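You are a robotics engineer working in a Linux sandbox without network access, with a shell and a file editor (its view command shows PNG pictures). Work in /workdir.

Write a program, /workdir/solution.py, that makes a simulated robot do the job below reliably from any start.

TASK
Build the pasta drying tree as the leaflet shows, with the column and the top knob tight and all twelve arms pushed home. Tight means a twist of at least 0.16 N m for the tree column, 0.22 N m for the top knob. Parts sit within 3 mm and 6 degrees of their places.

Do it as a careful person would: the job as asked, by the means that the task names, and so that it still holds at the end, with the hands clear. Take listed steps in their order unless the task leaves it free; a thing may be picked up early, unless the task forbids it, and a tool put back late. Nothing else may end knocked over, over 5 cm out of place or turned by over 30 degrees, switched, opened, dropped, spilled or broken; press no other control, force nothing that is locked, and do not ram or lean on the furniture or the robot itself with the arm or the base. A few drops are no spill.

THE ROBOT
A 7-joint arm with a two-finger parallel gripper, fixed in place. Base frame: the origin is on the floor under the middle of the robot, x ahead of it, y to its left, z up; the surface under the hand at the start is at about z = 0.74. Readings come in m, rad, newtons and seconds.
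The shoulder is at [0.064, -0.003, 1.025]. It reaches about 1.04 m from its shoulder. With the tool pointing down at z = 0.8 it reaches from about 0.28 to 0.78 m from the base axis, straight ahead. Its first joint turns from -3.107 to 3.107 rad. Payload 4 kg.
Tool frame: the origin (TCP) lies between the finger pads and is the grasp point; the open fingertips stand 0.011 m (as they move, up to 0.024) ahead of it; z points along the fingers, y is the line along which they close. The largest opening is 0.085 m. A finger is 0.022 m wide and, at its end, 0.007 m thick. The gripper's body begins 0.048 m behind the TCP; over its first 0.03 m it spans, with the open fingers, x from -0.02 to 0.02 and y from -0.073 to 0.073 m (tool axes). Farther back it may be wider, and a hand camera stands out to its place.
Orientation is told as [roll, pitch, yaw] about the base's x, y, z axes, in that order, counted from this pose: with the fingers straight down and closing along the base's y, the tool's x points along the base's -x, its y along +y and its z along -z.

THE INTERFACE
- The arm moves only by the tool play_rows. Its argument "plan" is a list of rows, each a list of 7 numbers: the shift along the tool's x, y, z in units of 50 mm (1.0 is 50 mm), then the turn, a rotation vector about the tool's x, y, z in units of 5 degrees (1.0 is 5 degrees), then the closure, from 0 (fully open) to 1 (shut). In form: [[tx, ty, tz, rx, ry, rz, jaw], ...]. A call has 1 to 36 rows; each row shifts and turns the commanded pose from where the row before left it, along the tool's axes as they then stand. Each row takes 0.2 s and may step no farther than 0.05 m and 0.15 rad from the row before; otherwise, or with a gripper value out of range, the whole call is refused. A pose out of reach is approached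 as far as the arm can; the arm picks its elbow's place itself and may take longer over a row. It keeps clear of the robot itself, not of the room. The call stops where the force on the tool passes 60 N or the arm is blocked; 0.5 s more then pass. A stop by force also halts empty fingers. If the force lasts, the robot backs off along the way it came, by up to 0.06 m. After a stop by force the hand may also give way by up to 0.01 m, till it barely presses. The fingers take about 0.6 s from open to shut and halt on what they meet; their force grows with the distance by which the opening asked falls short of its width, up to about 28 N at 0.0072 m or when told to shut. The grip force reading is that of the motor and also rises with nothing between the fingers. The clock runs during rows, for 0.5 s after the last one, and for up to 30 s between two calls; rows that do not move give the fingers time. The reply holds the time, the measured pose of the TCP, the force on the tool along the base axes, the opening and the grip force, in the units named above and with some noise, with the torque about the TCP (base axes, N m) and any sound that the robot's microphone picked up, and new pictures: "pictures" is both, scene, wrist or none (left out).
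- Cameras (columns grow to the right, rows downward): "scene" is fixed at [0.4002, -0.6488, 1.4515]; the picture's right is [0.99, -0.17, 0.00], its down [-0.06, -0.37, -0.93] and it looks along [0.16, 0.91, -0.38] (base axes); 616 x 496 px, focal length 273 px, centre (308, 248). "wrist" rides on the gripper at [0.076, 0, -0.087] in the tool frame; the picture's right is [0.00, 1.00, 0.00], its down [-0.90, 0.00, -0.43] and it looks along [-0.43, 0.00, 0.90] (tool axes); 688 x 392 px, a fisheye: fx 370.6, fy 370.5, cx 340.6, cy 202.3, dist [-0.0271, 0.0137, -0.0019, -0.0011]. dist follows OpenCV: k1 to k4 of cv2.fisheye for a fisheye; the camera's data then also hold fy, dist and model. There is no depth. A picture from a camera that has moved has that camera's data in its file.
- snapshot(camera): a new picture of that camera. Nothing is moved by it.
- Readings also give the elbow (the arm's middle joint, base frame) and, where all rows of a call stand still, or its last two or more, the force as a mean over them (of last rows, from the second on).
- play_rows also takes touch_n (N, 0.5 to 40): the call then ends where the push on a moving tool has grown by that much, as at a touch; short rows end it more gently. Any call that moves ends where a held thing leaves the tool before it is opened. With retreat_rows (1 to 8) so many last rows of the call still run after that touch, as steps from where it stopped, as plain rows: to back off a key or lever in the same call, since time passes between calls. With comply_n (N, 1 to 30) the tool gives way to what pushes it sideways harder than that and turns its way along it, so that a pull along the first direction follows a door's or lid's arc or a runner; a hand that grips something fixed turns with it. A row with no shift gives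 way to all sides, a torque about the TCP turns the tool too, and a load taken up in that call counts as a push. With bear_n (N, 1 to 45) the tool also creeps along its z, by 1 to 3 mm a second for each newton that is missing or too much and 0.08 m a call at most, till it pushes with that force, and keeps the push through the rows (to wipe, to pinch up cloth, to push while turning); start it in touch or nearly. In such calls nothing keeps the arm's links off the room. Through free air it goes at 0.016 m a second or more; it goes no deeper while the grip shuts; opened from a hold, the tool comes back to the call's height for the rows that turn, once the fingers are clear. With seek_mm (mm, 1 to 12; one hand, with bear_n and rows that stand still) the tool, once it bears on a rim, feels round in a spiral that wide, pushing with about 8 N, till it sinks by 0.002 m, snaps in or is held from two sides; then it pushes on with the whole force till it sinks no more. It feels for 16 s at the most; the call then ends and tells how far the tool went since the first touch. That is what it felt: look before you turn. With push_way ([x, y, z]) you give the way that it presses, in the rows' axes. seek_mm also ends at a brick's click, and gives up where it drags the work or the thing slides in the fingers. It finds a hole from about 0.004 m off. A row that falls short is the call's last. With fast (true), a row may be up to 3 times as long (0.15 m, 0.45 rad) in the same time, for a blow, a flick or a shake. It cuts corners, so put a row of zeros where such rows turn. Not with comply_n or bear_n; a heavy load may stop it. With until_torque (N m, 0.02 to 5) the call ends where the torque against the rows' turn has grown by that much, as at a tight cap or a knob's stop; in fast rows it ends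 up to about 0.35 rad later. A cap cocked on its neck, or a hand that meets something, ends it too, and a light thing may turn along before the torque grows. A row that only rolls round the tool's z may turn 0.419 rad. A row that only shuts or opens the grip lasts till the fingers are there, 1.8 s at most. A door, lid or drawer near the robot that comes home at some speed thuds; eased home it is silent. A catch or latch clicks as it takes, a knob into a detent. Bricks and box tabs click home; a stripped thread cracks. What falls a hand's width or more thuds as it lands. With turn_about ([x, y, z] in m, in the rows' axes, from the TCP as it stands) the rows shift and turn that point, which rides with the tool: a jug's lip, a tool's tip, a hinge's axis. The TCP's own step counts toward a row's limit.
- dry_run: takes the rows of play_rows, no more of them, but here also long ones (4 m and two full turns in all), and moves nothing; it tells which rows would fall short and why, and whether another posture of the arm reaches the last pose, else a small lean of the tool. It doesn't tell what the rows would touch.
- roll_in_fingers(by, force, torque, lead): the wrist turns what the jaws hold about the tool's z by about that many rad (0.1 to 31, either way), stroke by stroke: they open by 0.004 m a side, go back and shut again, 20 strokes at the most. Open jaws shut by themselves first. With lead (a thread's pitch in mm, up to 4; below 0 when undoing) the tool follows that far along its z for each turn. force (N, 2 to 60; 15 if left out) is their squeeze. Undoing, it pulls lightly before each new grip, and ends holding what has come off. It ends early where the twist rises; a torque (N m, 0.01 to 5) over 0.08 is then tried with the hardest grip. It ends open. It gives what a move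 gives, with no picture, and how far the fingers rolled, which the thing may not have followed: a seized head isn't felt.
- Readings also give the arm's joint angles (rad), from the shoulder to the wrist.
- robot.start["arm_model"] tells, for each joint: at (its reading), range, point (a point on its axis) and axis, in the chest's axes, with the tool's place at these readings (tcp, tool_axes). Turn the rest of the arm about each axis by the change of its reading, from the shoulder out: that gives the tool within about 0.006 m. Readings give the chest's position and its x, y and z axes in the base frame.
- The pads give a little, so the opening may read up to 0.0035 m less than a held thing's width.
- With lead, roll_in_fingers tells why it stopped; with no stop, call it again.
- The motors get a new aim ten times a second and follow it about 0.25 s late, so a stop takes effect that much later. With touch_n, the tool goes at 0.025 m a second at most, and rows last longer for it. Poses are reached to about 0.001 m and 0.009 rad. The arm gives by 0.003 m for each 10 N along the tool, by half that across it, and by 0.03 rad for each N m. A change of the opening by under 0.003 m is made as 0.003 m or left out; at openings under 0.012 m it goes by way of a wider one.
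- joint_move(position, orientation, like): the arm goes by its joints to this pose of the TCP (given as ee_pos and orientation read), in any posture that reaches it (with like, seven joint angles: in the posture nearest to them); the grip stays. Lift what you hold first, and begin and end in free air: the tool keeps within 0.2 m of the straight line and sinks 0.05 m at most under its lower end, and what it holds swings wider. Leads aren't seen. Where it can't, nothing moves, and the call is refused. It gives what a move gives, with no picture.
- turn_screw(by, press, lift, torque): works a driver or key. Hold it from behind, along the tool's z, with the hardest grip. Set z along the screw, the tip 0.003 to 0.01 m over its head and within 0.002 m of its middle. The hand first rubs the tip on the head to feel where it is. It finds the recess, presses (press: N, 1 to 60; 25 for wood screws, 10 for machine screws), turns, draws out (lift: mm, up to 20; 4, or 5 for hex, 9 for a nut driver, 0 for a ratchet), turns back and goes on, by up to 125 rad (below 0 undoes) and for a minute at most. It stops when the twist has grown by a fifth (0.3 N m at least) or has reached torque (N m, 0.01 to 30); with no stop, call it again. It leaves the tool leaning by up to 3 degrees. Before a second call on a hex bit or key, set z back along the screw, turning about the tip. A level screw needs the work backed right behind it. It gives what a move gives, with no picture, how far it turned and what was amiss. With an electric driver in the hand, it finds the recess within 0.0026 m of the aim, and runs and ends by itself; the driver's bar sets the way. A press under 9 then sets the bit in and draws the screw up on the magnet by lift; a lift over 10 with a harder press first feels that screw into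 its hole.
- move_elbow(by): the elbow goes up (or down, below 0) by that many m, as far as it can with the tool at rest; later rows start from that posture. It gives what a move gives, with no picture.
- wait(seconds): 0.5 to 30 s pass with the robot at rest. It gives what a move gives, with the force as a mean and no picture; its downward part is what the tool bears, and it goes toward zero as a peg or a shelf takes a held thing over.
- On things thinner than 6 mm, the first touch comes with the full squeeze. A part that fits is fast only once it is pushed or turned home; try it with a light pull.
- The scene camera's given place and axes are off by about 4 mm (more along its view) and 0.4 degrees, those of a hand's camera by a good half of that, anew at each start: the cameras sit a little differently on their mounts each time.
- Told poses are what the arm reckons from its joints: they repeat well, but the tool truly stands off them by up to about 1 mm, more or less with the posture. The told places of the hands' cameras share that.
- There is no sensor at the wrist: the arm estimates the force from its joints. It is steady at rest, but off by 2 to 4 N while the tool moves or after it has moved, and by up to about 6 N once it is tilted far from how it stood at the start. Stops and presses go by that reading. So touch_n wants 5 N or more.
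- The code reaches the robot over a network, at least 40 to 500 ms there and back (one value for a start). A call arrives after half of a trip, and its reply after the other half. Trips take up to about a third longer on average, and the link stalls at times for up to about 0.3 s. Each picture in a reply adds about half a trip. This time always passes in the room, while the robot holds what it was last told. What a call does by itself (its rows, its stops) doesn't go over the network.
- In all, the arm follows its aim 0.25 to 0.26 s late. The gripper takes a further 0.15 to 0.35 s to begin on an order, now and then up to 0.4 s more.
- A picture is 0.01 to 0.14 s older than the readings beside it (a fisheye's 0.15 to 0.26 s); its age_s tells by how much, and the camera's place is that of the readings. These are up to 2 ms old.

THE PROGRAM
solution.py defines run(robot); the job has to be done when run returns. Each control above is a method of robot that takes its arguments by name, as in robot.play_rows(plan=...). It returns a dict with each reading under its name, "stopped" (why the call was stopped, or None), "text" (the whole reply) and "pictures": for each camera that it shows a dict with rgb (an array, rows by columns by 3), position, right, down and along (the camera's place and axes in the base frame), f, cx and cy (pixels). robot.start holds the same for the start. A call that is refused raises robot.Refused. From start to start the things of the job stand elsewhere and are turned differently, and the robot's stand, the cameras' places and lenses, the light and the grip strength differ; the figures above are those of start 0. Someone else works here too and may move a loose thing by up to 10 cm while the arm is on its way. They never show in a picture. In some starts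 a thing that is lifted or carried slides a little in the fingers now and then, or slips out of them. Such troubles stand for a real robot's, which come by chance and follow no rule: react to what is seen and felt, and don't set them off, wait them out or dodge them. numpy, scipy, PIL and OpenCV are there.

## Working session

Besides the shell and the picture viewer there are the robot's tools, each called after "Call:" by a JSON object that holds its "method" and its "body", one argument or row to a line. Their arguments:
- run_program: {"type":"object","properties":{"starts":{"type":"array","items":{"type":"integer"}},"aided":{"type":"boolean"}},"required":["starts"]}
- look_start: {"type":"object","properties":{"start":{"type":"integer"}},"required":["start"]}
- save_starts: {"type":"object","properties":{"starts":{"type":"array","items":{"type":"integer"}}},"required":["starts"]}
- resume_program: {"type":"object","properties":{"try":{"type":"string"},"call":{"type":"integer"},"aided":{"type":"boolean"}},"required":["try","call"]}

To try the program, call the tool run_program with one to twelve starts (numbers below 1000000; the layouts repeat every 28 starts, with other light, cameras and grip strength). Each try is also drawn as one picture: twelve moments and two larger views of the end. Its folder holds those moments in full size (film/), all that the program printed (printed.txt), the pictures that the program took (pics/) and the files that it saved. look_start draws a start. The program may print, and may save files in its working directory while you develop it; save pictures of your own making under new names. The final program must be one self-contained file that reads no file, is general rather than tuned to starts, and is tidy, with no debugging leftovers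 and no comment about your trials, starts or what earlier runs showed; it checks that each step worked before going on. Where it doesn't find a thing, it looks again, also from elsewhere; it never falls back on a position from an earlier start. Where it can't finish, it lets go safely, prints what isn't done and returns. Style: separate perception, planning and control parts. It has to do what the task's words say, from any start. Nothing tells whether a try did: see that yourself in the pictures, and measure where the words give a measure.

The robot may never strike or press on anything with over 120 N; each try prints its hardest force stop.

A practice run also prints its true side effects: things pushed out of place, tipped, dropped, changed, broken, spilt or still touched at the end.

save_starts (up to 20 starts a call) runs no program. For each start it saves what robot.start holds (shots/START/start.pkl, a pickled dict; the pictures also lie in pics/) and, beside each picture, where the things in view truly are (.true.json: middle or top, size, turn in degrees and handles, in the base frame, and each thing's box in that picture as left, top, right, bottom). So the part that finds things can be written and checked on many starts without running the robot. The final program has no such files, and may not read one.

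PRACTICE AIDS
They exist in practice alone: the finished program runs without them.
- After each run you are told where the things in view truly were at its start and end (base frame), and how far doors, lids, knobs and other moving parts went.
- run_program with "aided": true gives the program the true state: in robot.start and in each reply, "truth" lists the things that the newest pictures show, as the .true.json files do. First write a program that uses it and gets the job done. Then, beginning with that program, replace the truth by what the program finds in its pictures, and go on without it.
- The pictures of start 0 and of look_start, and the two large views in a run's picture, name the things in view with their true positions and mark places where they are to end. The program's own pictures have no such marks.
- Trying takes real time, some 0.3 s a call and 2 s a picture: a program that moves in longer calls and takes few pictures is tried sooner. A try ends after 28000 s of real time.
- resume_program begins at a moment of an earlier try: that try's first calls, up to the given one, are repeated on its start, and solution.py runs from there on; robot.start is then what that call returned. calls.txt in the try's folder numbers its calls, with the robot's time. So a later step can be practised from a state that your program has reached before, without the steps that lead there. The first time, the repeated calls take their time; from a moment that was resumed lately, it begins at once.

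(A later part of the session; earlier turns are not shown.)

```bash
cd /workdir; cat src/70_looking.py src/90_job.py
```

```text
# ======================================================================================
# Control: looking
# ======================================================================================

class Eyes:
    """Takes the hand camera to where it is needed and keeps the scene up to date."""

    SWEEP_STEP, LEFTMOST, SWEEP_HEIGHT, SAFE_HEIGHT = np.radians(17), np.radians(125), 1.175, 1.04
    SWEEPS = ((0.52, 0.0, 0.0), (0.44, 0.5, 0.35), (0.56, 0.25, -0.3), (0.38, 0.75, 0.0))
    HOLE_CONTRAST, TREE_MOVED, TREE_TURNED = 0.17, 0.0025, np.radians(3)

    def __init__(self, arm, scene, planner):
        self.arm, self.kin, self.scene, self.planner = arm, arm.kin, scene, planner
        self.camera, self.latest = HandCamera(), None
        self.first_bearing, self.bearings, self.sweeps = self.kin.bearing_of(arm.pose.p), [], 0

    def look(self):
        """A view from where the hand is, without what the held part hides."""
        picture = self.arm.picture()
        if self.camera.table_tint is None:
            self.camera.learn_tint([picture])
        self.latest = View(self.camera, picture, self.arm.opening)
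        return self.latest.without([self.arm.load()] if self.arm.held else [])

    def look_from(self, poses, costs, opening=None):
        """A view from the best of the poses that can be reached."""
        spheres = self.arm.spheres(None if self.arm.held else opening)
        poses = self.planner.best_viewpoints(stack(poses), np.array(costs), spheres, self.arm.posture())
        for pose in poses[:2] + poses[3:40:8]:
            with contextlib.suppress(NoWay):
                self.arm.travel(pose, self.scene.obstacles(), opening)
                return self.look()
        raise NoWay("there is no room to look from")

    def look_at(self, point, side, slant, distance, spread=np.pi, aims=((0.35, 0.0),), opening=None):
        """A view of the point, as nearly as there is room from this side, at this slant and from so far."""
        options = list(itertools.product(
            np.arange(-spread, spread + 0.01, np.pi / 12), (0, -0.15, 0.15, -0.35), (0, 0.04, 0.09, 0.16), aims))
        poses = [aimed_at(point, side + a, slant + b, distance + c, *aim) for a, b, c, aim in options]
        return self.look_from(poses, [abs(a) + 1.5 * abs(b) + 5 * c for a, b, c, _ in options], opening)

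    def look_down_on(self, point, turn, distance):
        """A view from straight above, with the camera on this side as seen from the robot."""
        options = list(itertools.product(np.radians(np.arange(-150, 151, 15)), (0.3, 0.15, 0.45), (0, 0.05, 0.12, 0.2)))
        poses = [aimed_at(point, self.kin.bearing_of(point) + a, 0.0, distance + c, b) for a, b, c in options]
        return self.look_from(poses, [abs(a - turn) + abs(b - 0.3) + 8 * c for a, b, c in options], MAX_OPENING)

    def look_across(self, part):
        """Two views of a part on the table, one from either side of it."""
        across, aims = bearing(part.pose.axis) + np.pi / 2, ((0.3, 0.0), (0.3, 0.4), (0.3, -0.4))
        return [self.look_at(part.middle, across + turn, 0.4, 0.22, aims=aims, opening=MAX_OPENING / 2)
                for turn in (0, np.pi)]

    # ---- the table

    def station(self, at, distance, twist, height):
        return holding(CAMERA_PLACE, at_height(self.kin.shoulder + distance * heading(at), height),
                       tool_axes(at - np.pi / 2 + twist))

    def first_sweep(self):
        """Views along an arc over the table: to the left, then to the right, as far as the table goes."""
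        arm, views, self.bearings = self.arm, [], []
        arm.move(Pose(at_height(arm.pose.p, max(arm.pose.p[2], self.SAFE_HEIGHT + 0.06)), arm.pose.R))
        distance, _, twist = self.SWEEPS[0]
        for steps, ahead in ((range(8), (0.45, 2.0)), (range(-1, -8, -1), (-1.0, 0.08))):
            for at in np.minimum(self.first_bearing + self.SWEEP_STEP * np.array(steps), self.LEFTMOST):
                try:
                    arm.travel(self.station(at, distance, twist, self.SWEEP_HEIGHT), [Wall(self.SAFE_HEIGHT * UP, UP)])
                except NoWay:
                    break
                views.append(self.look())
                self.bearings.append(at)
                seen = wrap(self.kin.bearing_of(table_points(views[-1:], self.kin.shoulder)) - at)
                if np.sum((seen > ahead[0]) & (seen < ahead[1])) < 200 or at == self.LEFTMOST:
                    break
        if not views:
            raise Trouble("there is no way to look over the table")
        self.camera.learn_tint([view.picture for view in views])
        return [View(self.camera, view.picture, MAX_OPENING) for view in views]

    def sweep(self):
        """Views along the arc again, each time from somewhere else."""
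        self.sweeps += 1
        distance, phase, twist = self.SWEEPS[self.sweeps % len(self.SWEEPS)]
        height = max([self.SWEEP_HEIGHT] + [part.reversed().p[2] + 0.14 for part in self.scene.mounted])
        bearings, views = np.minimum(np.sort(self.bearings) + (phase - 0.5) * self.SWEEP_STEP, self.LEFTMOST), []
        options = list(itertools.product((0, 0.06), (0, 0.05)))
        for at in bearings[::1 if self.kin.bearing_of(self.arm.pose.p) < bearings.mean() else -1]:
            with contextlib.suppress(NoWay):
                poses = [self.station(at, distance - less, twist, height + rise) for less, rise in options]
                views.append(self.look_from(poses, [8 * (less + rise) for less, rise in options], MAX_OPENING))
        if not views:
            raise Trouble("there is no way to look over the table")
        return views

    def survey(self):
        """Finds the table and all that is on it, and the camera's mounting error."""
        scene, views = self.scene, self.first_sweep()
        scene.table = find_table(views, scene.shoulder)
        scene.leaflet = find_leaflet(views, scene.table)
        scene.racks = find_racks([view.without(scene.screens()) for view in views], scene.table)
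        finder = Finder(views, scene)
        bases = finder.standing(BASE)
        if not (bases and finder.standing(COLUMN)):
            views += self.sweep()
        self.calibrate(bases[:1] + finder.standing(HUB)[:3], views)
        self.take_stock(views)
        views += [self.look_down_on(scene.base.middle, turn, distance)
                  for turn, distance in ((-2.2, 0.33), (-1.6, 0.22), (0.0, 0.22), (1.6, 0.22), (2.2, 0.33))]
        self.calibrate([scene.base] + scene.of_kind(HUB) + scene.of_kind(SPACER), views)
        self.take_stock(views)

    def calibrate(self, parts, views):
        fit = OutlineFit(parts, [sliding(0.01)] * len(parts), views, calibrate=True)
        fit.run(0.012)
        fit.run(0.004)

    def take_stock(self, views):
        """Finds the racks, the base, the tree on it and the parts that are still loose."""
        scene = self.scene
        scene.racks = find_racks([view.without(scene.screens()) for view in views], scene.table) or scene.racks
        bases = Finder(views, replace(scene, mounted=[])).standing(BASE, 0.35 if scene.mounted else 0.6)
        if not scene.mounted:
            if not bases:
                raise Lost("the base was not found")
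            scene.base = bases[0]
        else:
            if bases and level_distance(bases[0].middle, scene.base.middle) > 0.004:
                scene.move_tree(bases[0].middle - scene.base.middle)
            self.check_tree()
            if not all(arm.support for arm in scene.built(ARM)):
                self.inspect_arms()
        scene.loose = []
        for kind, count in KIT.items():
            if left := count - len(scene.built(kind)) - bool(self.arm.held and self.arm.held.kind is kind):
                scene.loose += sorted(Finder(views, scene).all_of(kind, left), key=scene.trust, reverse=True)[:left]
        trace("stock", ' '.join(f"{part.kind.name[0]}{part.support:.2f}" + ('' if part.plumb or part.kind is ARM else f'{part.middle.round(3)}{part.pose.axis.round(2)}') for part in scene.loose))

    # ---- single parts

    def refit(self, part, views):
        """A better estimate of a loose part, which takes its place in the scene."""
        views = [view.without([thing for thing in self.scene.mounted if thing.middle[2] > part.middle[2]])
                 for view in views]
        guess = part
        if part.kind is KNOB or not (part.plumb or part.kind is ARM):
            guess = likeliest_rest(part, views, self.scene.ground(part.core().mean(0)))
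        if guess.plumb:
            shift = sighted(guess, views, 0.5)
            better = None if shift is None else replace(guess, pose=guess.pose.shifted(shift))
        else:
            better = seen_lying(guess, views)
        if better is None or better.support < 0.4 or part.kind is ARM and self.scene.is_rail(better):
            self.scene.misses.append(part.middle)
            raise Lost(f"the {part.kind.name} is no longer where it was seen")
        trace("refit", part.kind.name, better.support, (better.middle - part.middle) * 1e3, better.middle)
        self.scene.loose[self.scene.loose.index(part)] = better
        return better

    def hole_turn(self, hub, views):
        """The turn that brings the hub's x onto one of its holes, or None if they are not seen."""
        turn, contrast = hole_yaw(hub, views)
        trace("   yaw", np.degrees(turn), contrast, np.degrees(bearing(hub.pose.R[:, 0]) + turn) % 90)
        return turn if contrast > self.HOLE_CONTRAST else None

    def check_held(self):
        """Takes the pose of the part in the hand from the latest view; it has to sit about as it was taken."""
        arm, expected = self.arm, self.arm.load()
        sitting = expected.kind is ARM and sitting_in_hand(expected, arm.pose, self.latest, self.scene.woodwork())
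        found = sitting or seen_in_hand(expected, arm.pose, self.latest)
        trace("held", found.kind.name, support(expected, [self.latest]), found.support, "foot",
              expected.pose.local(found.pose.p) @ expected.pose.R.T @ arm.pose.R * 1e3, "tip",
              np.degrees(turn_vector(found.pose.R @ expected.pose.R.T) @ arm.pose.R[:, 1]), arm.opening * 1e3)
        if sitting or found.support > 0.33:
            arm.held = Held(found.kind, found.pose.inverse() @ arm.pose)
        slipped = not sitting if found.kind is ARM else arm.load().pose.gap(expected.pose)[0] > 0.007
        if slipped or not arm.grips(found.kind):
            raise BadGrip(f"the {found.kind.name} has shifted in the fingers")

    # ---- the tree

    def past_arms(self, view):
        """The view without the arms that may hide a part of the trunk."""
        towards = unit(at_height(view.pose.p - self.scene.base.pose.p, 0))
        return view.without([arm for arm in self.scene.built(ARM) if arm.pose.axis @ towards > -0.35])

    def track(self, part, view):
        """Shifts the tree to where the view shows this part of it; returns how far, infinite if it is not seen."""
        shift = sighted(part, [self.past_arms(view)], 0.45, 0.7)
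        if shift is None:
            return np.inf
        self.scene.move_tree(shift)
        return np.linalg.norm(shift)

    def trunk(self):
        """What is known to stand on the axis of the tree, as one part."""
        parts = [part for part in self.scene.built(COLUMN, HUB, SPACER) if part.support]
        return stacked(parts) if parts else self.scene.base

    def check_tree(self):
        """Looks from two sides for where the tree stands, for its last part and for the holes of its hubs.

        Returns whether the holes of all hubs were seen.
        """
        scene, hubs, last = self.scene, self.scene.built(HUB), self.scene.built(COLUMN, HUB, SPACER, KNOB)[-1]
        point = scene.on_axis(min(last.pose.p[2], stack_height(1)) + 0.014 + 0.04 * (last.kind is COLUMN))
        views = [self.look_at(point, bearing(self.arm.pose.world(CAMERA_PLACE) - point), 1.0, 0.21)]
        views.append(self.look_at(point, bearing(views[0].pose.p - point) - np.copysign(1.3, self.arm.posture()[5]),
                                  1.0, 0.21))
        views = [self.past_arms(view) for view in views]
        shift = sighted(self.trunk(), views, 0.5)
        if shift is None:
            raise Lost("the tree is no longer where it was seen")
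        scene.move_tree(shift)
        trace("tree", shift * 1e3, scene.base.pose.p)
        if not last.support:
            last.support = float(sighted(last, views, 0.33) is not None)
            scene.mounted = [part for part in scene.mounted if part is not last or last.support]
        turns = {hub: turn for hub in scene.built(HUB) if (turn := self.hole_turn(hub, views)) is not None}
        self.turn_hubs(turns)
        return len(turns) == len(hubs)

    def turn_hubs(self, turns):
        """Takes over measured turns of hubs; hubs that the knob locks can only turn with the whole tree."""
        common = np.median(list(turns.values())) if turns and self.scene.built(KNOB) else 0.0
        common *= abs(common) > self.TREE_TURNED
        self.scene.move_tree(turn=common)
        for hub, turn in turns.items():
            hub.pose = hub.pose @ spin(turn - common)

    def confirm(self, part):
        """Checks that a part that was put on the axis of the tree is there."""
        if not part.support:
            view = self.look()
            part.support = float(sighted(part, [view], 0.4) is not None)
            if not part.support or self.track(self.trunk(), view) > self.TREE_MOVED:
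                self.check_tree()
        if not part.support:
            raise Lost(f"the {part.kind.name} is not on the tree")

    def sight_post(self, post, in_doubt):
        """Looks past the held part at the base or the rod below; returns whether the hand had to go elsewhere."""
        view = self.look()
        self.check_held()
        moved = self.track(post, view.without(self.scene.built(HUB, SPACER)))
        if post.kind is BASE and moved == np.inf:
            raise Lost("the base is no longer where it was seen")
        if post.kind is BASE or moved <= self.TREE_MOVED and not in_doubt:
            return False
        self.check_tree()
        return True

    def measure_hole(self, hub, way):
        """Looks past the held arm at the hole that faces this way; returns its pose as it is seen."""
        aims = list(itertools.product((0.55, 0.35), (-0.3, 0.3)))
        self.look_at(hub.middle + HUB.radius * way, bearing(way), 0.92, 0.22, np.pi / 4, aims)
        self.check_held()
        view = self.past_arms(self.latest.without([self.arm.load()]))
        if self.track(self.trunk(), view) > self.TREE_MOVED:
            self.check_tree()
        offset = hole_offset(hub, max(hole_poses(hub.pose), key=lambda hole: hole.axis @ way).axis, view)
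        if offset is None:
            self.check_tree()
        turn, rise = offset or (0.0, 0.0)
        self.turn_hubs({hub: turn})
        return max(self.scene.free_holes(hub), key=lambda hole: hole.axis @ way).shifted(rise * UP)

    def hanging_in(self, hole, views):
        """The arm that the views show in this hole, or None."""
        core = self.scene.built(HUB, SPACER, KNOB)
        arm = seen_in_hole(hole, [view.without(core) for view in views])
        trace("   hanging", arm.support, self.scene.protrusion(arm) * 1e3, np.degrees(np.arcsin(-arm.pose.axis[2])),
              np.degrees(wrap(bearing(arm.pose.axis) - bearing(hole.axis))))
        return arm if arm.support > 0.3 else None

    def inspect_arms(self):
        """Looks down on all four sides of the tree and takes the arms as they are seen in their holes."""
        scene, hubs = self.scene, self.scene.built(HUB)
        views = [self.look_down_on(hole.advanced(0.11).p, wrap(self.arm.posture()[5]), 0.27)
                 for hole in hole_poses(hubs[1].pose)]
        shift = sighted(self.trunk(), [self.past_arms(view.without(scene.built(KNOB))) for view in views], 0.4)
        if shift is not None:
            scene.move_tree(shift)
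        arms = [self.hanging_in(hole, views) for hub in hubs for hole in hole_poses(hub.pose)]
        scene.mounted = scene.built(COLUMN, HUB, SPACER, KNOB) + [arm for arm in arms if arm]


# ======================================================================================
# The job
# ======================================================================================

class Job:
    """The steps of the leaflet. Each can be begun again after trouble."""

    LEVELS = ("bottom", "middle", "top")
    ATTEMPTS, YAW_TOLERANCE = 10, np.radians(3)

    def __init__(self, robot):
        self.arm = Arm(robot)
        self.scene = Scene(self.arm.kin.shoulder)
        self.planner = GraspPlanner(self.arm.kin, self.scene)
        self.eyes = Eyes(self.arm, self.scene, self.planner)
        self.hands = Hands(self.arm, self.eyes)
        self.left = list(self.steps())

    def steps(self):
        yield "looking over the table", self.eyes.survey
        yield "setting the column on its stud", self.set_column
        yield "screwing the column tight", self.screw_column
        for level, name in enumerate(self.LEVELS):
            yield f"fitting the {name} hub", functools.partial(self.fit_hub, level)
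            yield f"fitting the {name} spacer", functools.partial(self.fit_spacer, level)
        yield "staggering the hubs", self.stagger_hubs
        yield "setting the knob on the rod", self.set_knob
        yield "screwing the knob tight", self.screw_knob
        yield "making room at the arms", self.free_arms
        for (level, name), count in itertools.product(enumerate(self.LEVELS), range(1, 5)):
            yield f"fitting arm {count} of the {name} hub", functools.partial(self.fit_arms, level, count)
        yield "checking that all arms are home", self.check_arms

    def work(self):
        """Does the steps in their order, up to one that keeps failing."""
        while self.left and self.persist(*self.left[0]):
            del self.left[0]

    def persist(self, name, step):
        trace("STEP", name)
        trouble = None
        for attempt in range(self.ATTEMPTS):
            try:
                if trouble and self.scene.base:
                    self.recover(trouble, thorough=attempt > 1 and attempt % 2 == 0)
                step()
                return True
            except Trouble as error:
                trouble = error
            except (ValueError, IndexError) as error:
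                trouble = Lost(f"the pictures gave too little to compute with ({error})")
            print(f"Trouble while {name}: {trouble}.")
            trace("TROUBLE", trouble)
        return False

    def recover(self, trouble, thorough):
        """Looks over the table again if something is not in its place, and gives up a bad grip."""
        if thorough or isinstance(trouble, Lost):
            self.eyes.take_stock(self.eyes.sweep())
        if self.arm.held and (thorough or isinstance(trouble, BadGrip)):
            self.hands.put_aside()

    def stand_clear(self):
        """Puts down what is still held and takes the hand up and away from the tree."""
        arm = self.arm
        with contextlib.suppress(Trouble):
            if arm.held:
                self.hands.put_aside()
        with contextlib.suppress(Trouble):
            if self.scene.base and arm.pose.p[2] < stack_height(3) + 0.07:
                self.eyes.look_down_on(self.scene.on_axis(stack_height(3)), wrap(arm.posture()[5]), 0.25)

    def rod(self):
        return Part(ROD, upright(self.scene.on_axis(stack_height(0))))

    def set_column(self):
        if not self.scene.built(COLUMN):
            self.hands.mount(COLUMN, self.scene.base, TABLE_Z + BASE.length - FREE_DROP)
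        self.eyes.confirm(self.scene.built(COLUMN)[0])

    def screw_column(self):
        self.screw_tight(self.hands.screw_column, self.scene.built(COLUMN)[0])

    def screw_tight(self, screw, part):
        if not any(screw(part) for _ in range(4)):
            raise Trouble(f"the {part.kind.name} does not get tight")
        self.eyes.check_tree()

    def fit_hub(self, level):
        hubs = self.scene.built(HUB)
        if len(hubs) == level:
            yaw = bearing(hubs[-1].pose.R[:, 0]) + HUB_STAGGER if hubs else self.planner.first_hub_yaw()
            self.hands.mount(HUB, self.rod(), stack_height(level), yaw)
        hub = self.scene.built(HUB)[level]
        self.eyes.confirm(hub)
        if (turn := self.eyes.hole_turn(hub, [self.eyes.latest])) is not None:
            self.eyes.turn_hubs({hub: turn})

    def fit_spacer(self, level):
        if len(self.scene.built(SPACER)) == level:
            self.hands.mount(SPACER, self.rod(), stack_height(level) + HUB.length)
        self.eyes.confirm(self.scene.built(SPACER)[level])

    def stagger_hubs(self):
        """Turns the upper hubs until each stands 30 degrees on from the one below."""
        hubs = self.scene.built(HUB)
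        for _ in range(6):
            if not self.eyes.check_tree():
                raise Trouble("the holes of a hub are not seen")
            yaws = np.array([bearing(hub.pose.R[:, 0]) for hub in hubs])
            errors = wrap(yaws - yaws[0] - HUB_STAGGER * np.arange(3), np.pi / 2)
            if np.ptp(errors) < self.YAW_TOLERANCE:
                return
            wrong = 1 if abs(errors[1]) > self.YAW_TOLERANCE / 2 else 2
            self.hands.turn_hub(hubs[wrong], -errors[wrong])
        raise Trouble("the hubs do not stay staggered")

    def set_knob(self):
        if not self.scene.built(KNOB):
            self.hands.mount(KNOB, self.rod(), stack_height(0) + ROD.length - FREE_DROP)
        self.eyes.confirm(self.scene.built(KNOB)[0])

    def screw_knob(self):
        self.screw_tight(self.hands.screw_knob, self.scene.built(KNOB)[0])

    def free_arms(self):
        """Pushes out the arms that lie cornered, while the tree is still slim; what fails is left for later."""
        for _ in range(3):
            cornered = [arm for arm in self.scene.of_kind(ARM) if self.planner.cornered(arm)]
            if not cornered:
                break
            try:
                self.hands.shove(max(cornered, key=self.scene.trust))
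            except Trouble as trouble:
                print(f"Trouble while making room at an arm: {trouble}.")
                trace("TROUBLE", trouble)
                self.eyes.take_stock(self.eyes.sweep())

    def fit_arms(self, level, count):
        hub = self.scene.built(HUB)[level]
        while len(self.scene.arms_of(hub)) < count:
            self.hands.plug_in(hub)
            for _ in range(2):
                if standing_out := self.scene.standing_out(2 * PROTRUSION):
                    self.hands.push_home(standing_out[0])

    def check_arms(self):
        """Looks at all arms; fits those that are missing and pushes home those that stand out."""
        for _ in range(KIT[ARM]):
            self.eyes.inspect_arms()
            if standing_out := self.scene.standing_out(PROTRUSION):
                self.hands.push_home(standing_out[0])
            elif len(self.scene.built(ARM)) == KIT[ARM]:
                return
            for level in range(3):
                self.fit_arms(level, 4)
        raise Trouble("not all arms stay home")


def run(robot):
    job = Job(robot)
    try:
        job.work()
    finally:
        job.stand_clear()
        print("Not done: " + "; ".join(name for name, _ in job.left) + "." if job.left else "The tree is built.")
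```

```bash
cd /workdir; cat src/50_grasps.py
```

```text
# ======================================================================================
# Planning: grasps
# ======================================================================================

def grasp(kind, lean, out, level, camera_high=False):
    """The tool's pose in a part's frame, with the wrist leaning from the part's z towards its x.

    The middle of the fingertips stands at x = out and z = level.
    """
    axes = tool_axes(0.0, lean) @ about(2, np.pi * camera_high)
    return holding(fingertip_reach(kind.grip_width) * UP, (out, 0, level), axes)


def arm_grasps():
    """Grasps across an arm; the best are near its middle and let the hand camera see its tip."""
    for tilt, level, bite, high in itertools.product(
            (-0.6, -0.45, -0.3, -0.2, -0.1, 0.0, 0.15, 0.3, 0.45, 0.6), (0.08, 0.095, 0.11, 0.125, 0.145),
            (0.0045, 0.009), (True, False)):
        pose = grasp(ARM, np.pi / 2 + tilt, PAD_WIDTH / 2 * abs(np.sin(tilt)) - bite, level, high)
        to_tip = pose.inverse().p - CAMERA_PLACE
        blind = not 0 < np.arctan2(-to_tip[0], to_tip[2]) < CAMERA_REACH
        yield pose, 0.8 * abs(tilt + 0.2) + 4 * (level - 0.08) + 0.5 * blind + 0.1 * (not high) + 0.05 * (bite < 0.005)


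def column_grasps():
    for lean, level in itertools.product((0.7, 0.85, 1.05, 1.3), (0.055, 0.07)):
        yield grasp(COLUMN, lean, -0.009, level), 0.3 * abs(lean - 0.85) + 3 * abs(level - 0.07)


def knob_grasps():
    for lean, high in itertools.product((0.0, 0.25, 0.5, 0.8, 1.1), (False, True)):
        level = KNOB_CENTRE - 0.012 * np.cos(lean) + 0.003 * np.sin(lean)
        yield grasp(KNOB, lean, -0.008 * np.sin(lean), level, high), 0.5 * lean + 0.05 * high


def ring_grasps(kind):
    """Grasps of a hub or spacer; leaning ones keep the gripper's body off the rod."""
    for lean, depth, high in itertools.product((0.0, 0.35, 0.65, 0.8, 0.95), (0.009, 0.004), (False, True)):
        pose = grasp(kind, lean, -depth * np.sin(lean), 0.004 + PAD_WIDTH / 2 * np.sin(lean), high)
        yield pose, 0.5 * abs(lean - 0.8) + 0.1 * (depth < 0.005) + 0.3 * high


@functools.cache
def grasp_choices(kind):
    """A stack of grasps for this kind of part, and how much each is disliked."""
    makers = {ARM: arm_grasps, COLUMN: column_grasps, KNOB: knob_grasps}
    poses, costs = zip(*(makers[kind]() if kind in makers else ring_grasps(kind)))
    grasps, body = stack(poses), body_spheres(kind.grip_width)
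    free = clearance(carried(grasps, body), body[:, 3], [Part(kind, upright(np.zeros(3)))]) > 0.002
    return grasps[free], np.array(costs)[free]


def open_width(kind, swivel=0.0):
    """The opening with which the fingers come up to a part, which may lie askew between them."""
    return kind.grip_width + (0.014 if kind is ARM else 0.022) + 0.03 * abs(swivel)


def swivelled(tools, angle):
    """The tool poses turned about the vertical through the shut fingertips."""
    turn, tip = about(2, angle), fingertip_reach(ARM.grip_width) * tools.axis
    return Pose(tools.p + tip - tip @ turn.T, turn @ tools.R)


def turned_frames(pose, rolls):
    """The pose turned about its z: all round if it stands, else by the rolls from x up."""
    if abs(pose.axis[2]) > 0.7:
        return pose @ spin(np.radians(np.arange(0, 360, 15)))
    return Pose(pose.p, axes_along(pose.axis)) @ spin(np.pi + np.array(rolls))


@dataclass
class Target:
    """A place for a part: its pose there, and the straight way in as the shift back out."""
    pose: Pose
    way_out: np.ndarray
    keyed: bool = False     # only quarter turns about its z are alike


@dataclass
class Pick:
    part: Part
    frame: Pose             # the part's pose once it is held, turned or reversed so that the grasp applies
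    grasp: Pose
    opening: float
    score: float

    @property
    def tool(self):
        return self.frame @ self.grasp

    def spun(self, turn):
        """The same pick with the part's frame turned about its z."""
        return replace(self, frame=self.frame @ spin(turn), grasp=spin(-turn) @ self.grasp)


@dataclass
class Held:
    """A part in the hand, with the tool's pose in its frame."""
    kind: Kind
    grasp: Pose

    def part(self, tool):
        return Part(self.kind, tool @ self.grasp.inverse())

    def spheres(self):
        return self.part(upright(np.zeros(3))).spheres()


class GraspPlanner:
    """Rates tool poses: an ease of 1 is comfortable, one of 0 or less is not possible."""

    BACK_OFF, LIFT, RETREAT, GOOD_PICK = 0.08, 0.06, 0.05, 1.3
    PICK_ROLLS = (0, -0.1, 0.1, -0.2, 0.2, -0.4, 0.4)
    PLACE_ROLLS = (0, -0.25, 0.25, -0.5, 0.5, -0.8, 0.8)
    SWIVELS = (-0.3, 0.3, -0.6, 0.6)

    def __init__(self, kinematics, scene):
        self.kin, self.scene = kinematics, scene

    def ease(self, stations, without=()):
        """The least ease over the stations, which are pairs of a stack of poses and an opening."""
        shape = stations[0][0].p.shape[:-1]
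        flat = [Pose(poses.p.reshape(-1, 3), np.broadcast_to(poses.R, shape + (3, 3)).reshape(-1, 3, 3))
                for poses, _ in stations]
        postures = [self.kin.inverse(poses) for poses in flat]
        ease = np.minimum(1, np.min([self.kin.margin(q) for q in postures], 0) / 0.25)
        ease[np.ptp([q[:, 5] for q in postures], axis=0) > np.pi] = -1
        grounds, uprights = self.scene.grounds(), self.scene.uprights(*without)
        for poses, q, (_, opening) in zip(flat, postures, stations):
            alive = np.flatnonzero(ease > 0)
            if len(alive):
                fingers = finger_spheres(opening)
                pts = carried(poses[alive], fingers)
                ease[alive] = np.min([
                    ease[alive],
                    (clearance(pts, fingers[:, 3], grounds) - 0.0005) / 0.001,
                    (clearance(pts, fingers[:, 3], uprights) - 0.001) / 0.005,
                    (self.kin.gaps(q[alive], body_spheres(opening), grounds + uprights) - 0.003) / 0.012], 0)
        return ease.reshape(shape)

    def pick_ease(self, part, poses, swivel=0.0):
        wide, shut = open_width(part.kind, swivel), part.kind.grip_width
        return self.ease([(poses, shut), (poses, wide), (poses.advanced(-0.03), wide),
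                          (poses.advanced(-self.BACK_OFF), wide), (poses.shifted(self.LIFT * UP), shut)], [part])

    def place_ease(self, kind, target, poses):
        wide, shut = open_width(kind), kind.grip_width
        ease = self.ease([(poses, wide), (poses.shifted(target.way_out), shut),
                          (poses.shifted(target.way_out / 2), shut), (poses.advanced(-self.RETREAT), wide)])
        spheres = Part(kind, target.pose.shifted(target.way_out)).spheres()
        room = clearance(spheres[None, :, :3], spheres[:, 3], self.scene.fixtures())[0]
        return np.minimum(ease, (room - 0.003) / 0.02)

    def placing_table(self, kind, targets, among=slice(None)):
        """For each grasp the ease of the best target; a keyed part may turn out to have any yaw."""
        grasps, best = grasp_choices(kind)[0][among], []
        for target in targets:
            ease = self.place_ease(kind, target, turned_frames(target.pose, self.PLACE_ROLLS)[None] @ grasps[:, None])
            best.append(ease.reshape(len(ease), 4, -1).max(1).min(1) if target.keyed else ease.max(1))
        return np.max(best, 0)

    @staticmethod
    def pick_frames(part, rolls):
        """All the poses of a loose part that are alike."""
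        ends = [part.pose] + ([part.reversed()] if part.kind.reversible and not part.standing else [])
        return stack([frame for end in ends for frame in turned_frames(end, rolls)])

    def best_pick(self, part, placing, posture):
        """The best pick of the part, given the ease of placing it with each grasp; or None.

        An arm that cannot be taken as it lies is taken askew, so that the closing fingers swivel it.
        """
        pick = self.swivelling_pick(part, placing, posture, 0.0)
        if pick or part.kind is not ARM:
            return pick
        picks = [self.swivelling_pick(part, placing, posture, swivel) for swivel in self.SWIVELS]
        return max(filter(None, picks), key=lambda pick: pick.score, default=None)

    def swivelling_pick(self, part, placing, posture, swivel):
        square = np.abs(grasp_choices(part.kind)[0].axis[:, 2]) < 0.22     # else the fingers ride over it
        useful = np.flatnonzero((placing > 0) & (square | (swivel == 0)))
        if not len(useful):
            return None
        grasps, costs = (values[useful, None] for values in grasp_choices(part.kind))
        straight = self.pick_frames(part, self.PICK_ROLLS)[None] @ grasps
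        poses = swivelled(straight, swivel)
        ease, later, roll = self.pick_ease(part, poses, swivel), placing[useful, None], self.kin.inverse(poses)[..., 5]
        for angle in (swivel / 2, swivel) if swivel else ():
            ease[self.room(part, swivelled(straight, angle) @ grasps.inverse()) < 0] = -1
        score = np.minimum(ease, later) + 0.3 * (ease + later) - costs - 1.5 * abs(swivel)
        score -= 0.01 * np.abs(roll - posture[5]) + 0.5 * np.abs(poses.R[..., 2, 1])
        best = np.unravel_index(np.argmax(np.where(ease > 0, score, -np.inf)), score.shape)
        if ease[best] <= 0:
            return None
        hold = grasps[best[0], 0]
        return Pick(part, poses[best] @ hold.inverse(), hold, open_width(part.kind, swivel), float(score[best]))

    def room(self, part, frames):
        """How much room the loose part would have in these poses."""
        spheres = Part(part.kind, upright(np.zeros(3))).spheres()
        pts = carried(frames, spheres).reshape(-1, len(spheres), 3) + 0.002 * UP
        room = clearance(pts, spheres[:, 3], self.scene.obstacles(part)[1:] + [self.scene.near_edge()])
        return room.reshape(frames.p.shape[:-1])

    def any_pick(self, part):
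        """The best pick of the part, whatever is to be done with it; or None."""
        return self.best_pick(part, np.ones(len(grasp_choices(part.kind)[1])), np.zeros(6))

    def cornered(self, part):
        """Whether the part could not be picked up even if all other loose parts were gone."""
        return GraspPlanner(self.kin, replace(self.scene, loose=[])).any_pick(part) is None

    def next_pick(self, kind, placing, posture):
        """The pick to do next: an easy one of a part that was seen well; the tree's surroundings first."""
        def appeal(part):
            from_tree = level_distance(part.middle, self.scene.base.middle)
            return 2 * min(self.scene.trust(part), 0.6) - 3 * min(from_tree, 0.36) - 3 * self.covered(part)

        best, best_merit = None, -np.inf
        for part in sorted(self.scene.of_kind(kind), key=appeal, reverse=True):
            if appeal(part) + self.GOOD_PICK <= best_merit:
                break
            pick = self.best_pick(part, placing, posture)
            if pick and (merit := appeal(part) + min(pick.score, self.GOOD_PICK)) > best_merit:
                best, best_merit = pick, merit
        return best

    def covered(self, part):
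        """Whether another loose part lies across this one."""
        spheres = part.spheres()
        others = [other for other in self.scene.loose if other is not part and other.middle[2] > part.middle[2]]
        return clearance(spheres[None, :, :3] + 0.012 * UP, spheres[:, 3], others)[0] < -0.003

    def placings(self, held, targets, posture):
        """Pairs of a target and the pose in which the held part can be brought there, best first."""
        options = []
        for target in targets:
            quarters = target.pose @ spin(np.arange(4) * np.pi / 2)
            frames = quarters if target.keyed else turned_frames(target.pose, self.PLACE_ROLLS)
            poses = frames @ held.grasp
            ease = self.place_ease(held.kind, target, poses)
            score = ease - 0.02 * np.abs(self.kin.inverse(poses)[:, 5] - posture[5]) - 0.6 * (1 + poses.axis[:, 2])
            options += [(score[i], target, frames[i]) for i in np.flatnonzero(ease > 0)]
        return [option[1:] for option in sorted(options, key=lambda option: -option[0])]

    def mounted_grip(self, part, grasps, costs, posture, turn=0.0):
        """The best frame and grasp for taking hold of a mounted part and turning it by this angle."""
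        frames, holds = turned_frames(part.pose, self.PLACE_ROLLS)[None], grasps[:, None]
        stations = [((frames @ spin(angle) @ holds).advanced(back), open_width(part.kind))
                    for angle in {0.0, turn / 2, turn} for back in (0, -self.RETREAT)]
        ease, poses = self.ease(stations, [part]), frames @ holds
        score = ease - 0.03 * np.abs(self.kin.inverse(poses)[..., 5] - posture[5]) - np.array(costs)[:, None]
        score -= 0.0 if part.standing else 0.5 * np.abs(self.PLACE_ROLLS)
        hold, frame = np.unravel_index(np.argmax(np.where(ease > 0, score, -np.inf)), ease.shape)
        if ease[hold, frame] <= 0:
            raise NoWay(f"there is no room to take hold of the {part.kind.name}")
        return frames[0, frame], grasps[hold]

    def free_places(self, kind, near, on_side=False):
        """Targets a little above the bare table for putting a part aside, the nearest to a point first."""
        table, options = self.scene.table, []
        grid = np.meshgrid(*(np.arange(0.06 - h, h - 0.05, 0.03) for h in table.half[:2]), [SET_DOWN_GAP])
        spots = table.pose.world(np.stack(grid, -1).reshape(-1, 3))
        spots = spots[np.abs(self.kin.range_of(spots) - 0.5) < 0.2]
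        obstacles = self.scene.uprights() + self.scene.racks + [self.scene.near_edge()]
        rests = [Part(kind, upright(np.zeros(3)))]
        if on_side or kind is ARM:
            rests = [lying(kind, np.zeros(3), yaw) for yaw in np.arange(8) * np.pi / 4]
        for rest in rests:
            spheres = rest.spheres()
            pts = spots[:, None] + spheres[:, :3]
            room = np.minimum(clearance(pts, spheres[:, 3], obstacles), self.scene.base.distance(pts).min(1) - 0.1)
            options += [(level_distance(spot, near) - 12 * gap, Target(rest.pose.shifted(spot), self.LIFT * UP))
                        for spot, gap in zip(spots[room > 0.015], room[room > 0.015])]
        options.sort(key=lambda option: option[0])
        return [target for _, target in options[:30:3] + options[30::max(1, len(options) // 20)]]

    def best_viewpoints(self, poses, costs, spheres, posture):
        """Those of the poses at which there is room for the hand with these spheres, best first."""
        q = self.kin.inverse(poses)
        gaps = self.kin.gaps(q, spheres, self.scene.obstacles())
        ease = np.minimum(self.kin.margin(q) / 0.15, (gaps - 0.012) / 0.02)
        order = np.argsort(costs - np.minimum(ease, 1) + 0.03 * np.abs(q[:, 5] - posture[5]))
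        return [poses[i] for i in order if ease[i] > 0]

    def first_hub_yaw(self):
        """The yaw of the bottom hub at which the hardest of the twelve arms is easiest to fit."""
        costs = grasp_choices(ARM)[1]
        among = np.flatnonzero(costs < 1.3)[::2]

        def quality(hole):
            ease = self.placing_table(ARM, [hole_target(hole)], among)
            return np.max(np.where(ease > 0, ease - costs[among], -3))

        def merit(yaw):
            seats = [upright(self.scene.on_axis(stack_height(i)), yaw + i * HUB_STAGGER) for i in range(3)]
            qualities = [quality(hole) for seat in seats for hole in hole_poses(seat)]
            return min(qualities) + np.mean(qualities)

        return max(np.radians(np.arange(0, 90, 10)), key=merit)


@dataclass
class Push:
    """The fingertips meet a part at this point and set out this way, along an arc of this length and turn."""
    point: np.ndarray
    way: np.ndarray
    length: float
    turn: float = 0.0

    def travel(self, share):
        """How far the point has come after this share of the push."""
        angle = share * self.turn
        return share * self.length * np.sinc(angle / (2 * np.pi)) * about(2, angle / 2) @ self.way

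    def outcome(self, part, share=1.0):
        return replace(part, pose=part.pose.turned(self.point, share * self.turn * UP).shifted(self.travel(share)))


class ShovePlanner:
    """Plans how the shut fingers push a part over the ground, out of a corner or into reach."""

    RUN_UP, LIFT, LEVER, STUCK = 0.007, 0.05, 0.055, -2.0

    def __init__(self, planner, part):
        self.planner, self.part = planner, part
        marks = np.arange(-0.006, 0.0061, 0.001)
        nudges = np.array(list(itertools.product(marks, marks, [0.0])))
        room = np.minimum(planner.room(part, stack([part.pose.shifted(nudge) for nudge in nudges])), 0)
        best = np.argmax(room - 0.2 * np.linalg.norm(nudges, axis=1))
        self.nudge, self.least_room = nudges[best], room[best] - 0.001

    def pushes(self):
        """Pushes on the side of the part; if it lies, longer ones on its ends; on an arm, ones that swing it."""
        part, kind = self.part, self.part.kind
        for eighth in range(0, 8, 1 if part.standing else 2):
            way = heading(bearing(part.pose.R[:, 0 if part.standing else 2]) + eighth * np.pi / 4)
            on_end = not part.standing and eighth % 4 == 0
            reach = kind.length / 2 * part.pose.axis * (1 - eighth / 2) if on_end else kind.radius * way
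            for length in (0.03, 0.06, 0.09, 0.12, 0.16, 0.21)[:None if on_end else 3]:
                yield Push(part.middle - reach, way, length)
            if kind is ARM and not on_end:
                for end, length in itertools.product((-1, 1), (0.03, 0.05, 0.08)):
                    lever = end * self.LEVER * part.pose.axis
                    turn = np.copysign(length / np.hypot(self.LEVER, kind.length / 2), np.cross(lever, way)[2])
                    yield Push(part.middle - reach + lever, way, length, turn)

    def passable(self, push):
        """Whether the part gets no deeper into anything; nudge takes it out of what it leans on."""
        poses = stack([push.outcome(self.part, share).pose.shifted(self.nudge) for share in np.linspace(0.1, 1, 10)])
        return self.planner.room(self.part, poses).min() > self.least_room

    def after(self, push):
        """The planner for the scene as the push would leave it."""
        scene, moved = self.planner.scene, push.outcome(self.part)
        loose = [moved if part is self.part else part for part in scene.loose]
        return ShovePlanner(GraspPlanner(self.planner.kin, replace(scene, loose=loose)), moved)

    def merit(self):
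        """How easy the part is to pick up; if it cannot be, less than STUCK by how far the wrist has to reach."""
        if pick := self.planner.any_pick(self.part):
            return np.clip(pick.score, -1, 0.8)
        wrists = self.part.middle + np.outer((-0.23, 0.23), self.part.pose.axis)
        return self.STUCK - 3 * self.planner.kin.range_of(wrists).min()

    def touching(self, push):
        """Tool poses in which the shut fingertips touch the part, and their costs; flat and centred is best."""
        part, point, way, poses, costs = self.part, push.point, push.way, [], []
        fingers, side = finger_spheres(0.0), np.cross(UP, way)
        ground = part.pose.p[2] if part.standing else max(TABLE_Z, point[2] - part.kind.radius)
        for lean, eighth, quarter in itertools.product((0.0, 0.25, 0.5, 0.8, 1.1), range(8), range(4)):
            R = tool_axes(bearing(way) + eighth * np.pi / 4, lean) @ about(2, quarter * np.pi / 2)
            pts = fingers[:, :3] @ R.T
            tip = pts[pts[:, 2] < pts[:, 2].min() + 0.006]
            place = at_height(point - ((tip @ way).max() + 0.0035) * way, ground + 0.006 - tip[:, 2].min())
            left, right = (tip @ side).max() + 0.001, (tip @ side).min() - 0.001
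            poses += [Pose(place - aside * side, R) for aside in ((left + right) / 2, left, right)]
            overhang = max(-R[:, 2] @ way, 0)
            costs += [0.1 * lean + 0.6 * overhang + 0.8 * (eighth % 2) + edge for edge in (0.0, 0.4, 0.4)]
        poses, hand = stack(poses), np.vstack([fingers, body_spheres(0.0)])
        free = clearance(carried(poses, hand) - self.RUN_UP * way, hand[:, 3], [part]) > 0.003
        return poses[free], np.array(costs)[free]

    def path(self, push):
        """The tool's poses for a push: above its start, at its start, from the touch on; None if there is no room."""
        start = -self.RUN_UP * push.way
        steps = [start + self.LIFT * UP, start] + [0.003 * push.way + push.travel(s) for s in np.linspace(0, 1, 5)]
        leaving = [steps[-1] - 0.004 * push.way + rise * UP for rise in (0, self.LIFT)]
        poses, costs = self.touching(push)
        ease = self.planner.ease([(poses.shifted(self.nudge + step), 0.0) for step in steps + leaving], [self.part])
        best = poses[np.argmax(np.where(ease > 0, ease - costs, -np.inf))]
        return [best.shifted(step) for step in steps] if ease.max() > 0 else None

    def options(self):
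        """The pushes for which there is room, best first, each with its path and the merit that it leads to."""
        rated = [(push, self.after(push).merit()) for push in self.pushes() if self.passable(push)]
        for push, merit in sorted(rated, key=lambda pair: 2 * pair[0].length - pair[1]):
            if path := self.path(push):
                yield push, path, merit

    def one_push_frees(self):
        best = next(self.options(), None)
        return best is not None and best[2] > self.STUCK

    def plan(self):
        """A push with its path: one that frees the part, by itself or with a second one, or else one that helps."""
        helpful, now = [], self.merit()
        for push, path, merit in self.options():
            if merit > self.STUCK or self.after(push).one_push_frees():
                return push, path
            if merit > now + 0.03:
                helpful.append((push, path))
        if helpful:
            return helpful[0]
        raise Lost(f"the {self.part.kind.name} lies where it can neither be picked up nor pushed away")


def hole_target(hole):
    return Target(hole, 0.03 * hole.axis)


def aimed_at(point, side, slant, distance, down, across=0.0):
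    """The tool pose whose camera sees the point from this side, so far off the vertical and from so far.

    The line of sight lies by the angles down and across off the tool's z.
    """
    ray = about(1, -down) @ about(0, -across) @ UP
    lean = np.arccos(min(np.cos(slant) / np.cos(across), 0.9999)) - down
    return holding(CAMERA_PLACE + distance * ray, point, tool_axes(side - bearing(-tool_axes(0.0, lean) @ ray), lean))


def search_offsets(first, second, count):
    """Shifts by whole multiples of two steps, from the middle outwards."""
    cells = sorted(itertools.product(range(-3, 4), repeat=2), key=lambda cell: (np.hypot(cell[0], 1.2 * cell[1]), cell))
    return [a * first + b * second for a, b in cells[:count]]
```

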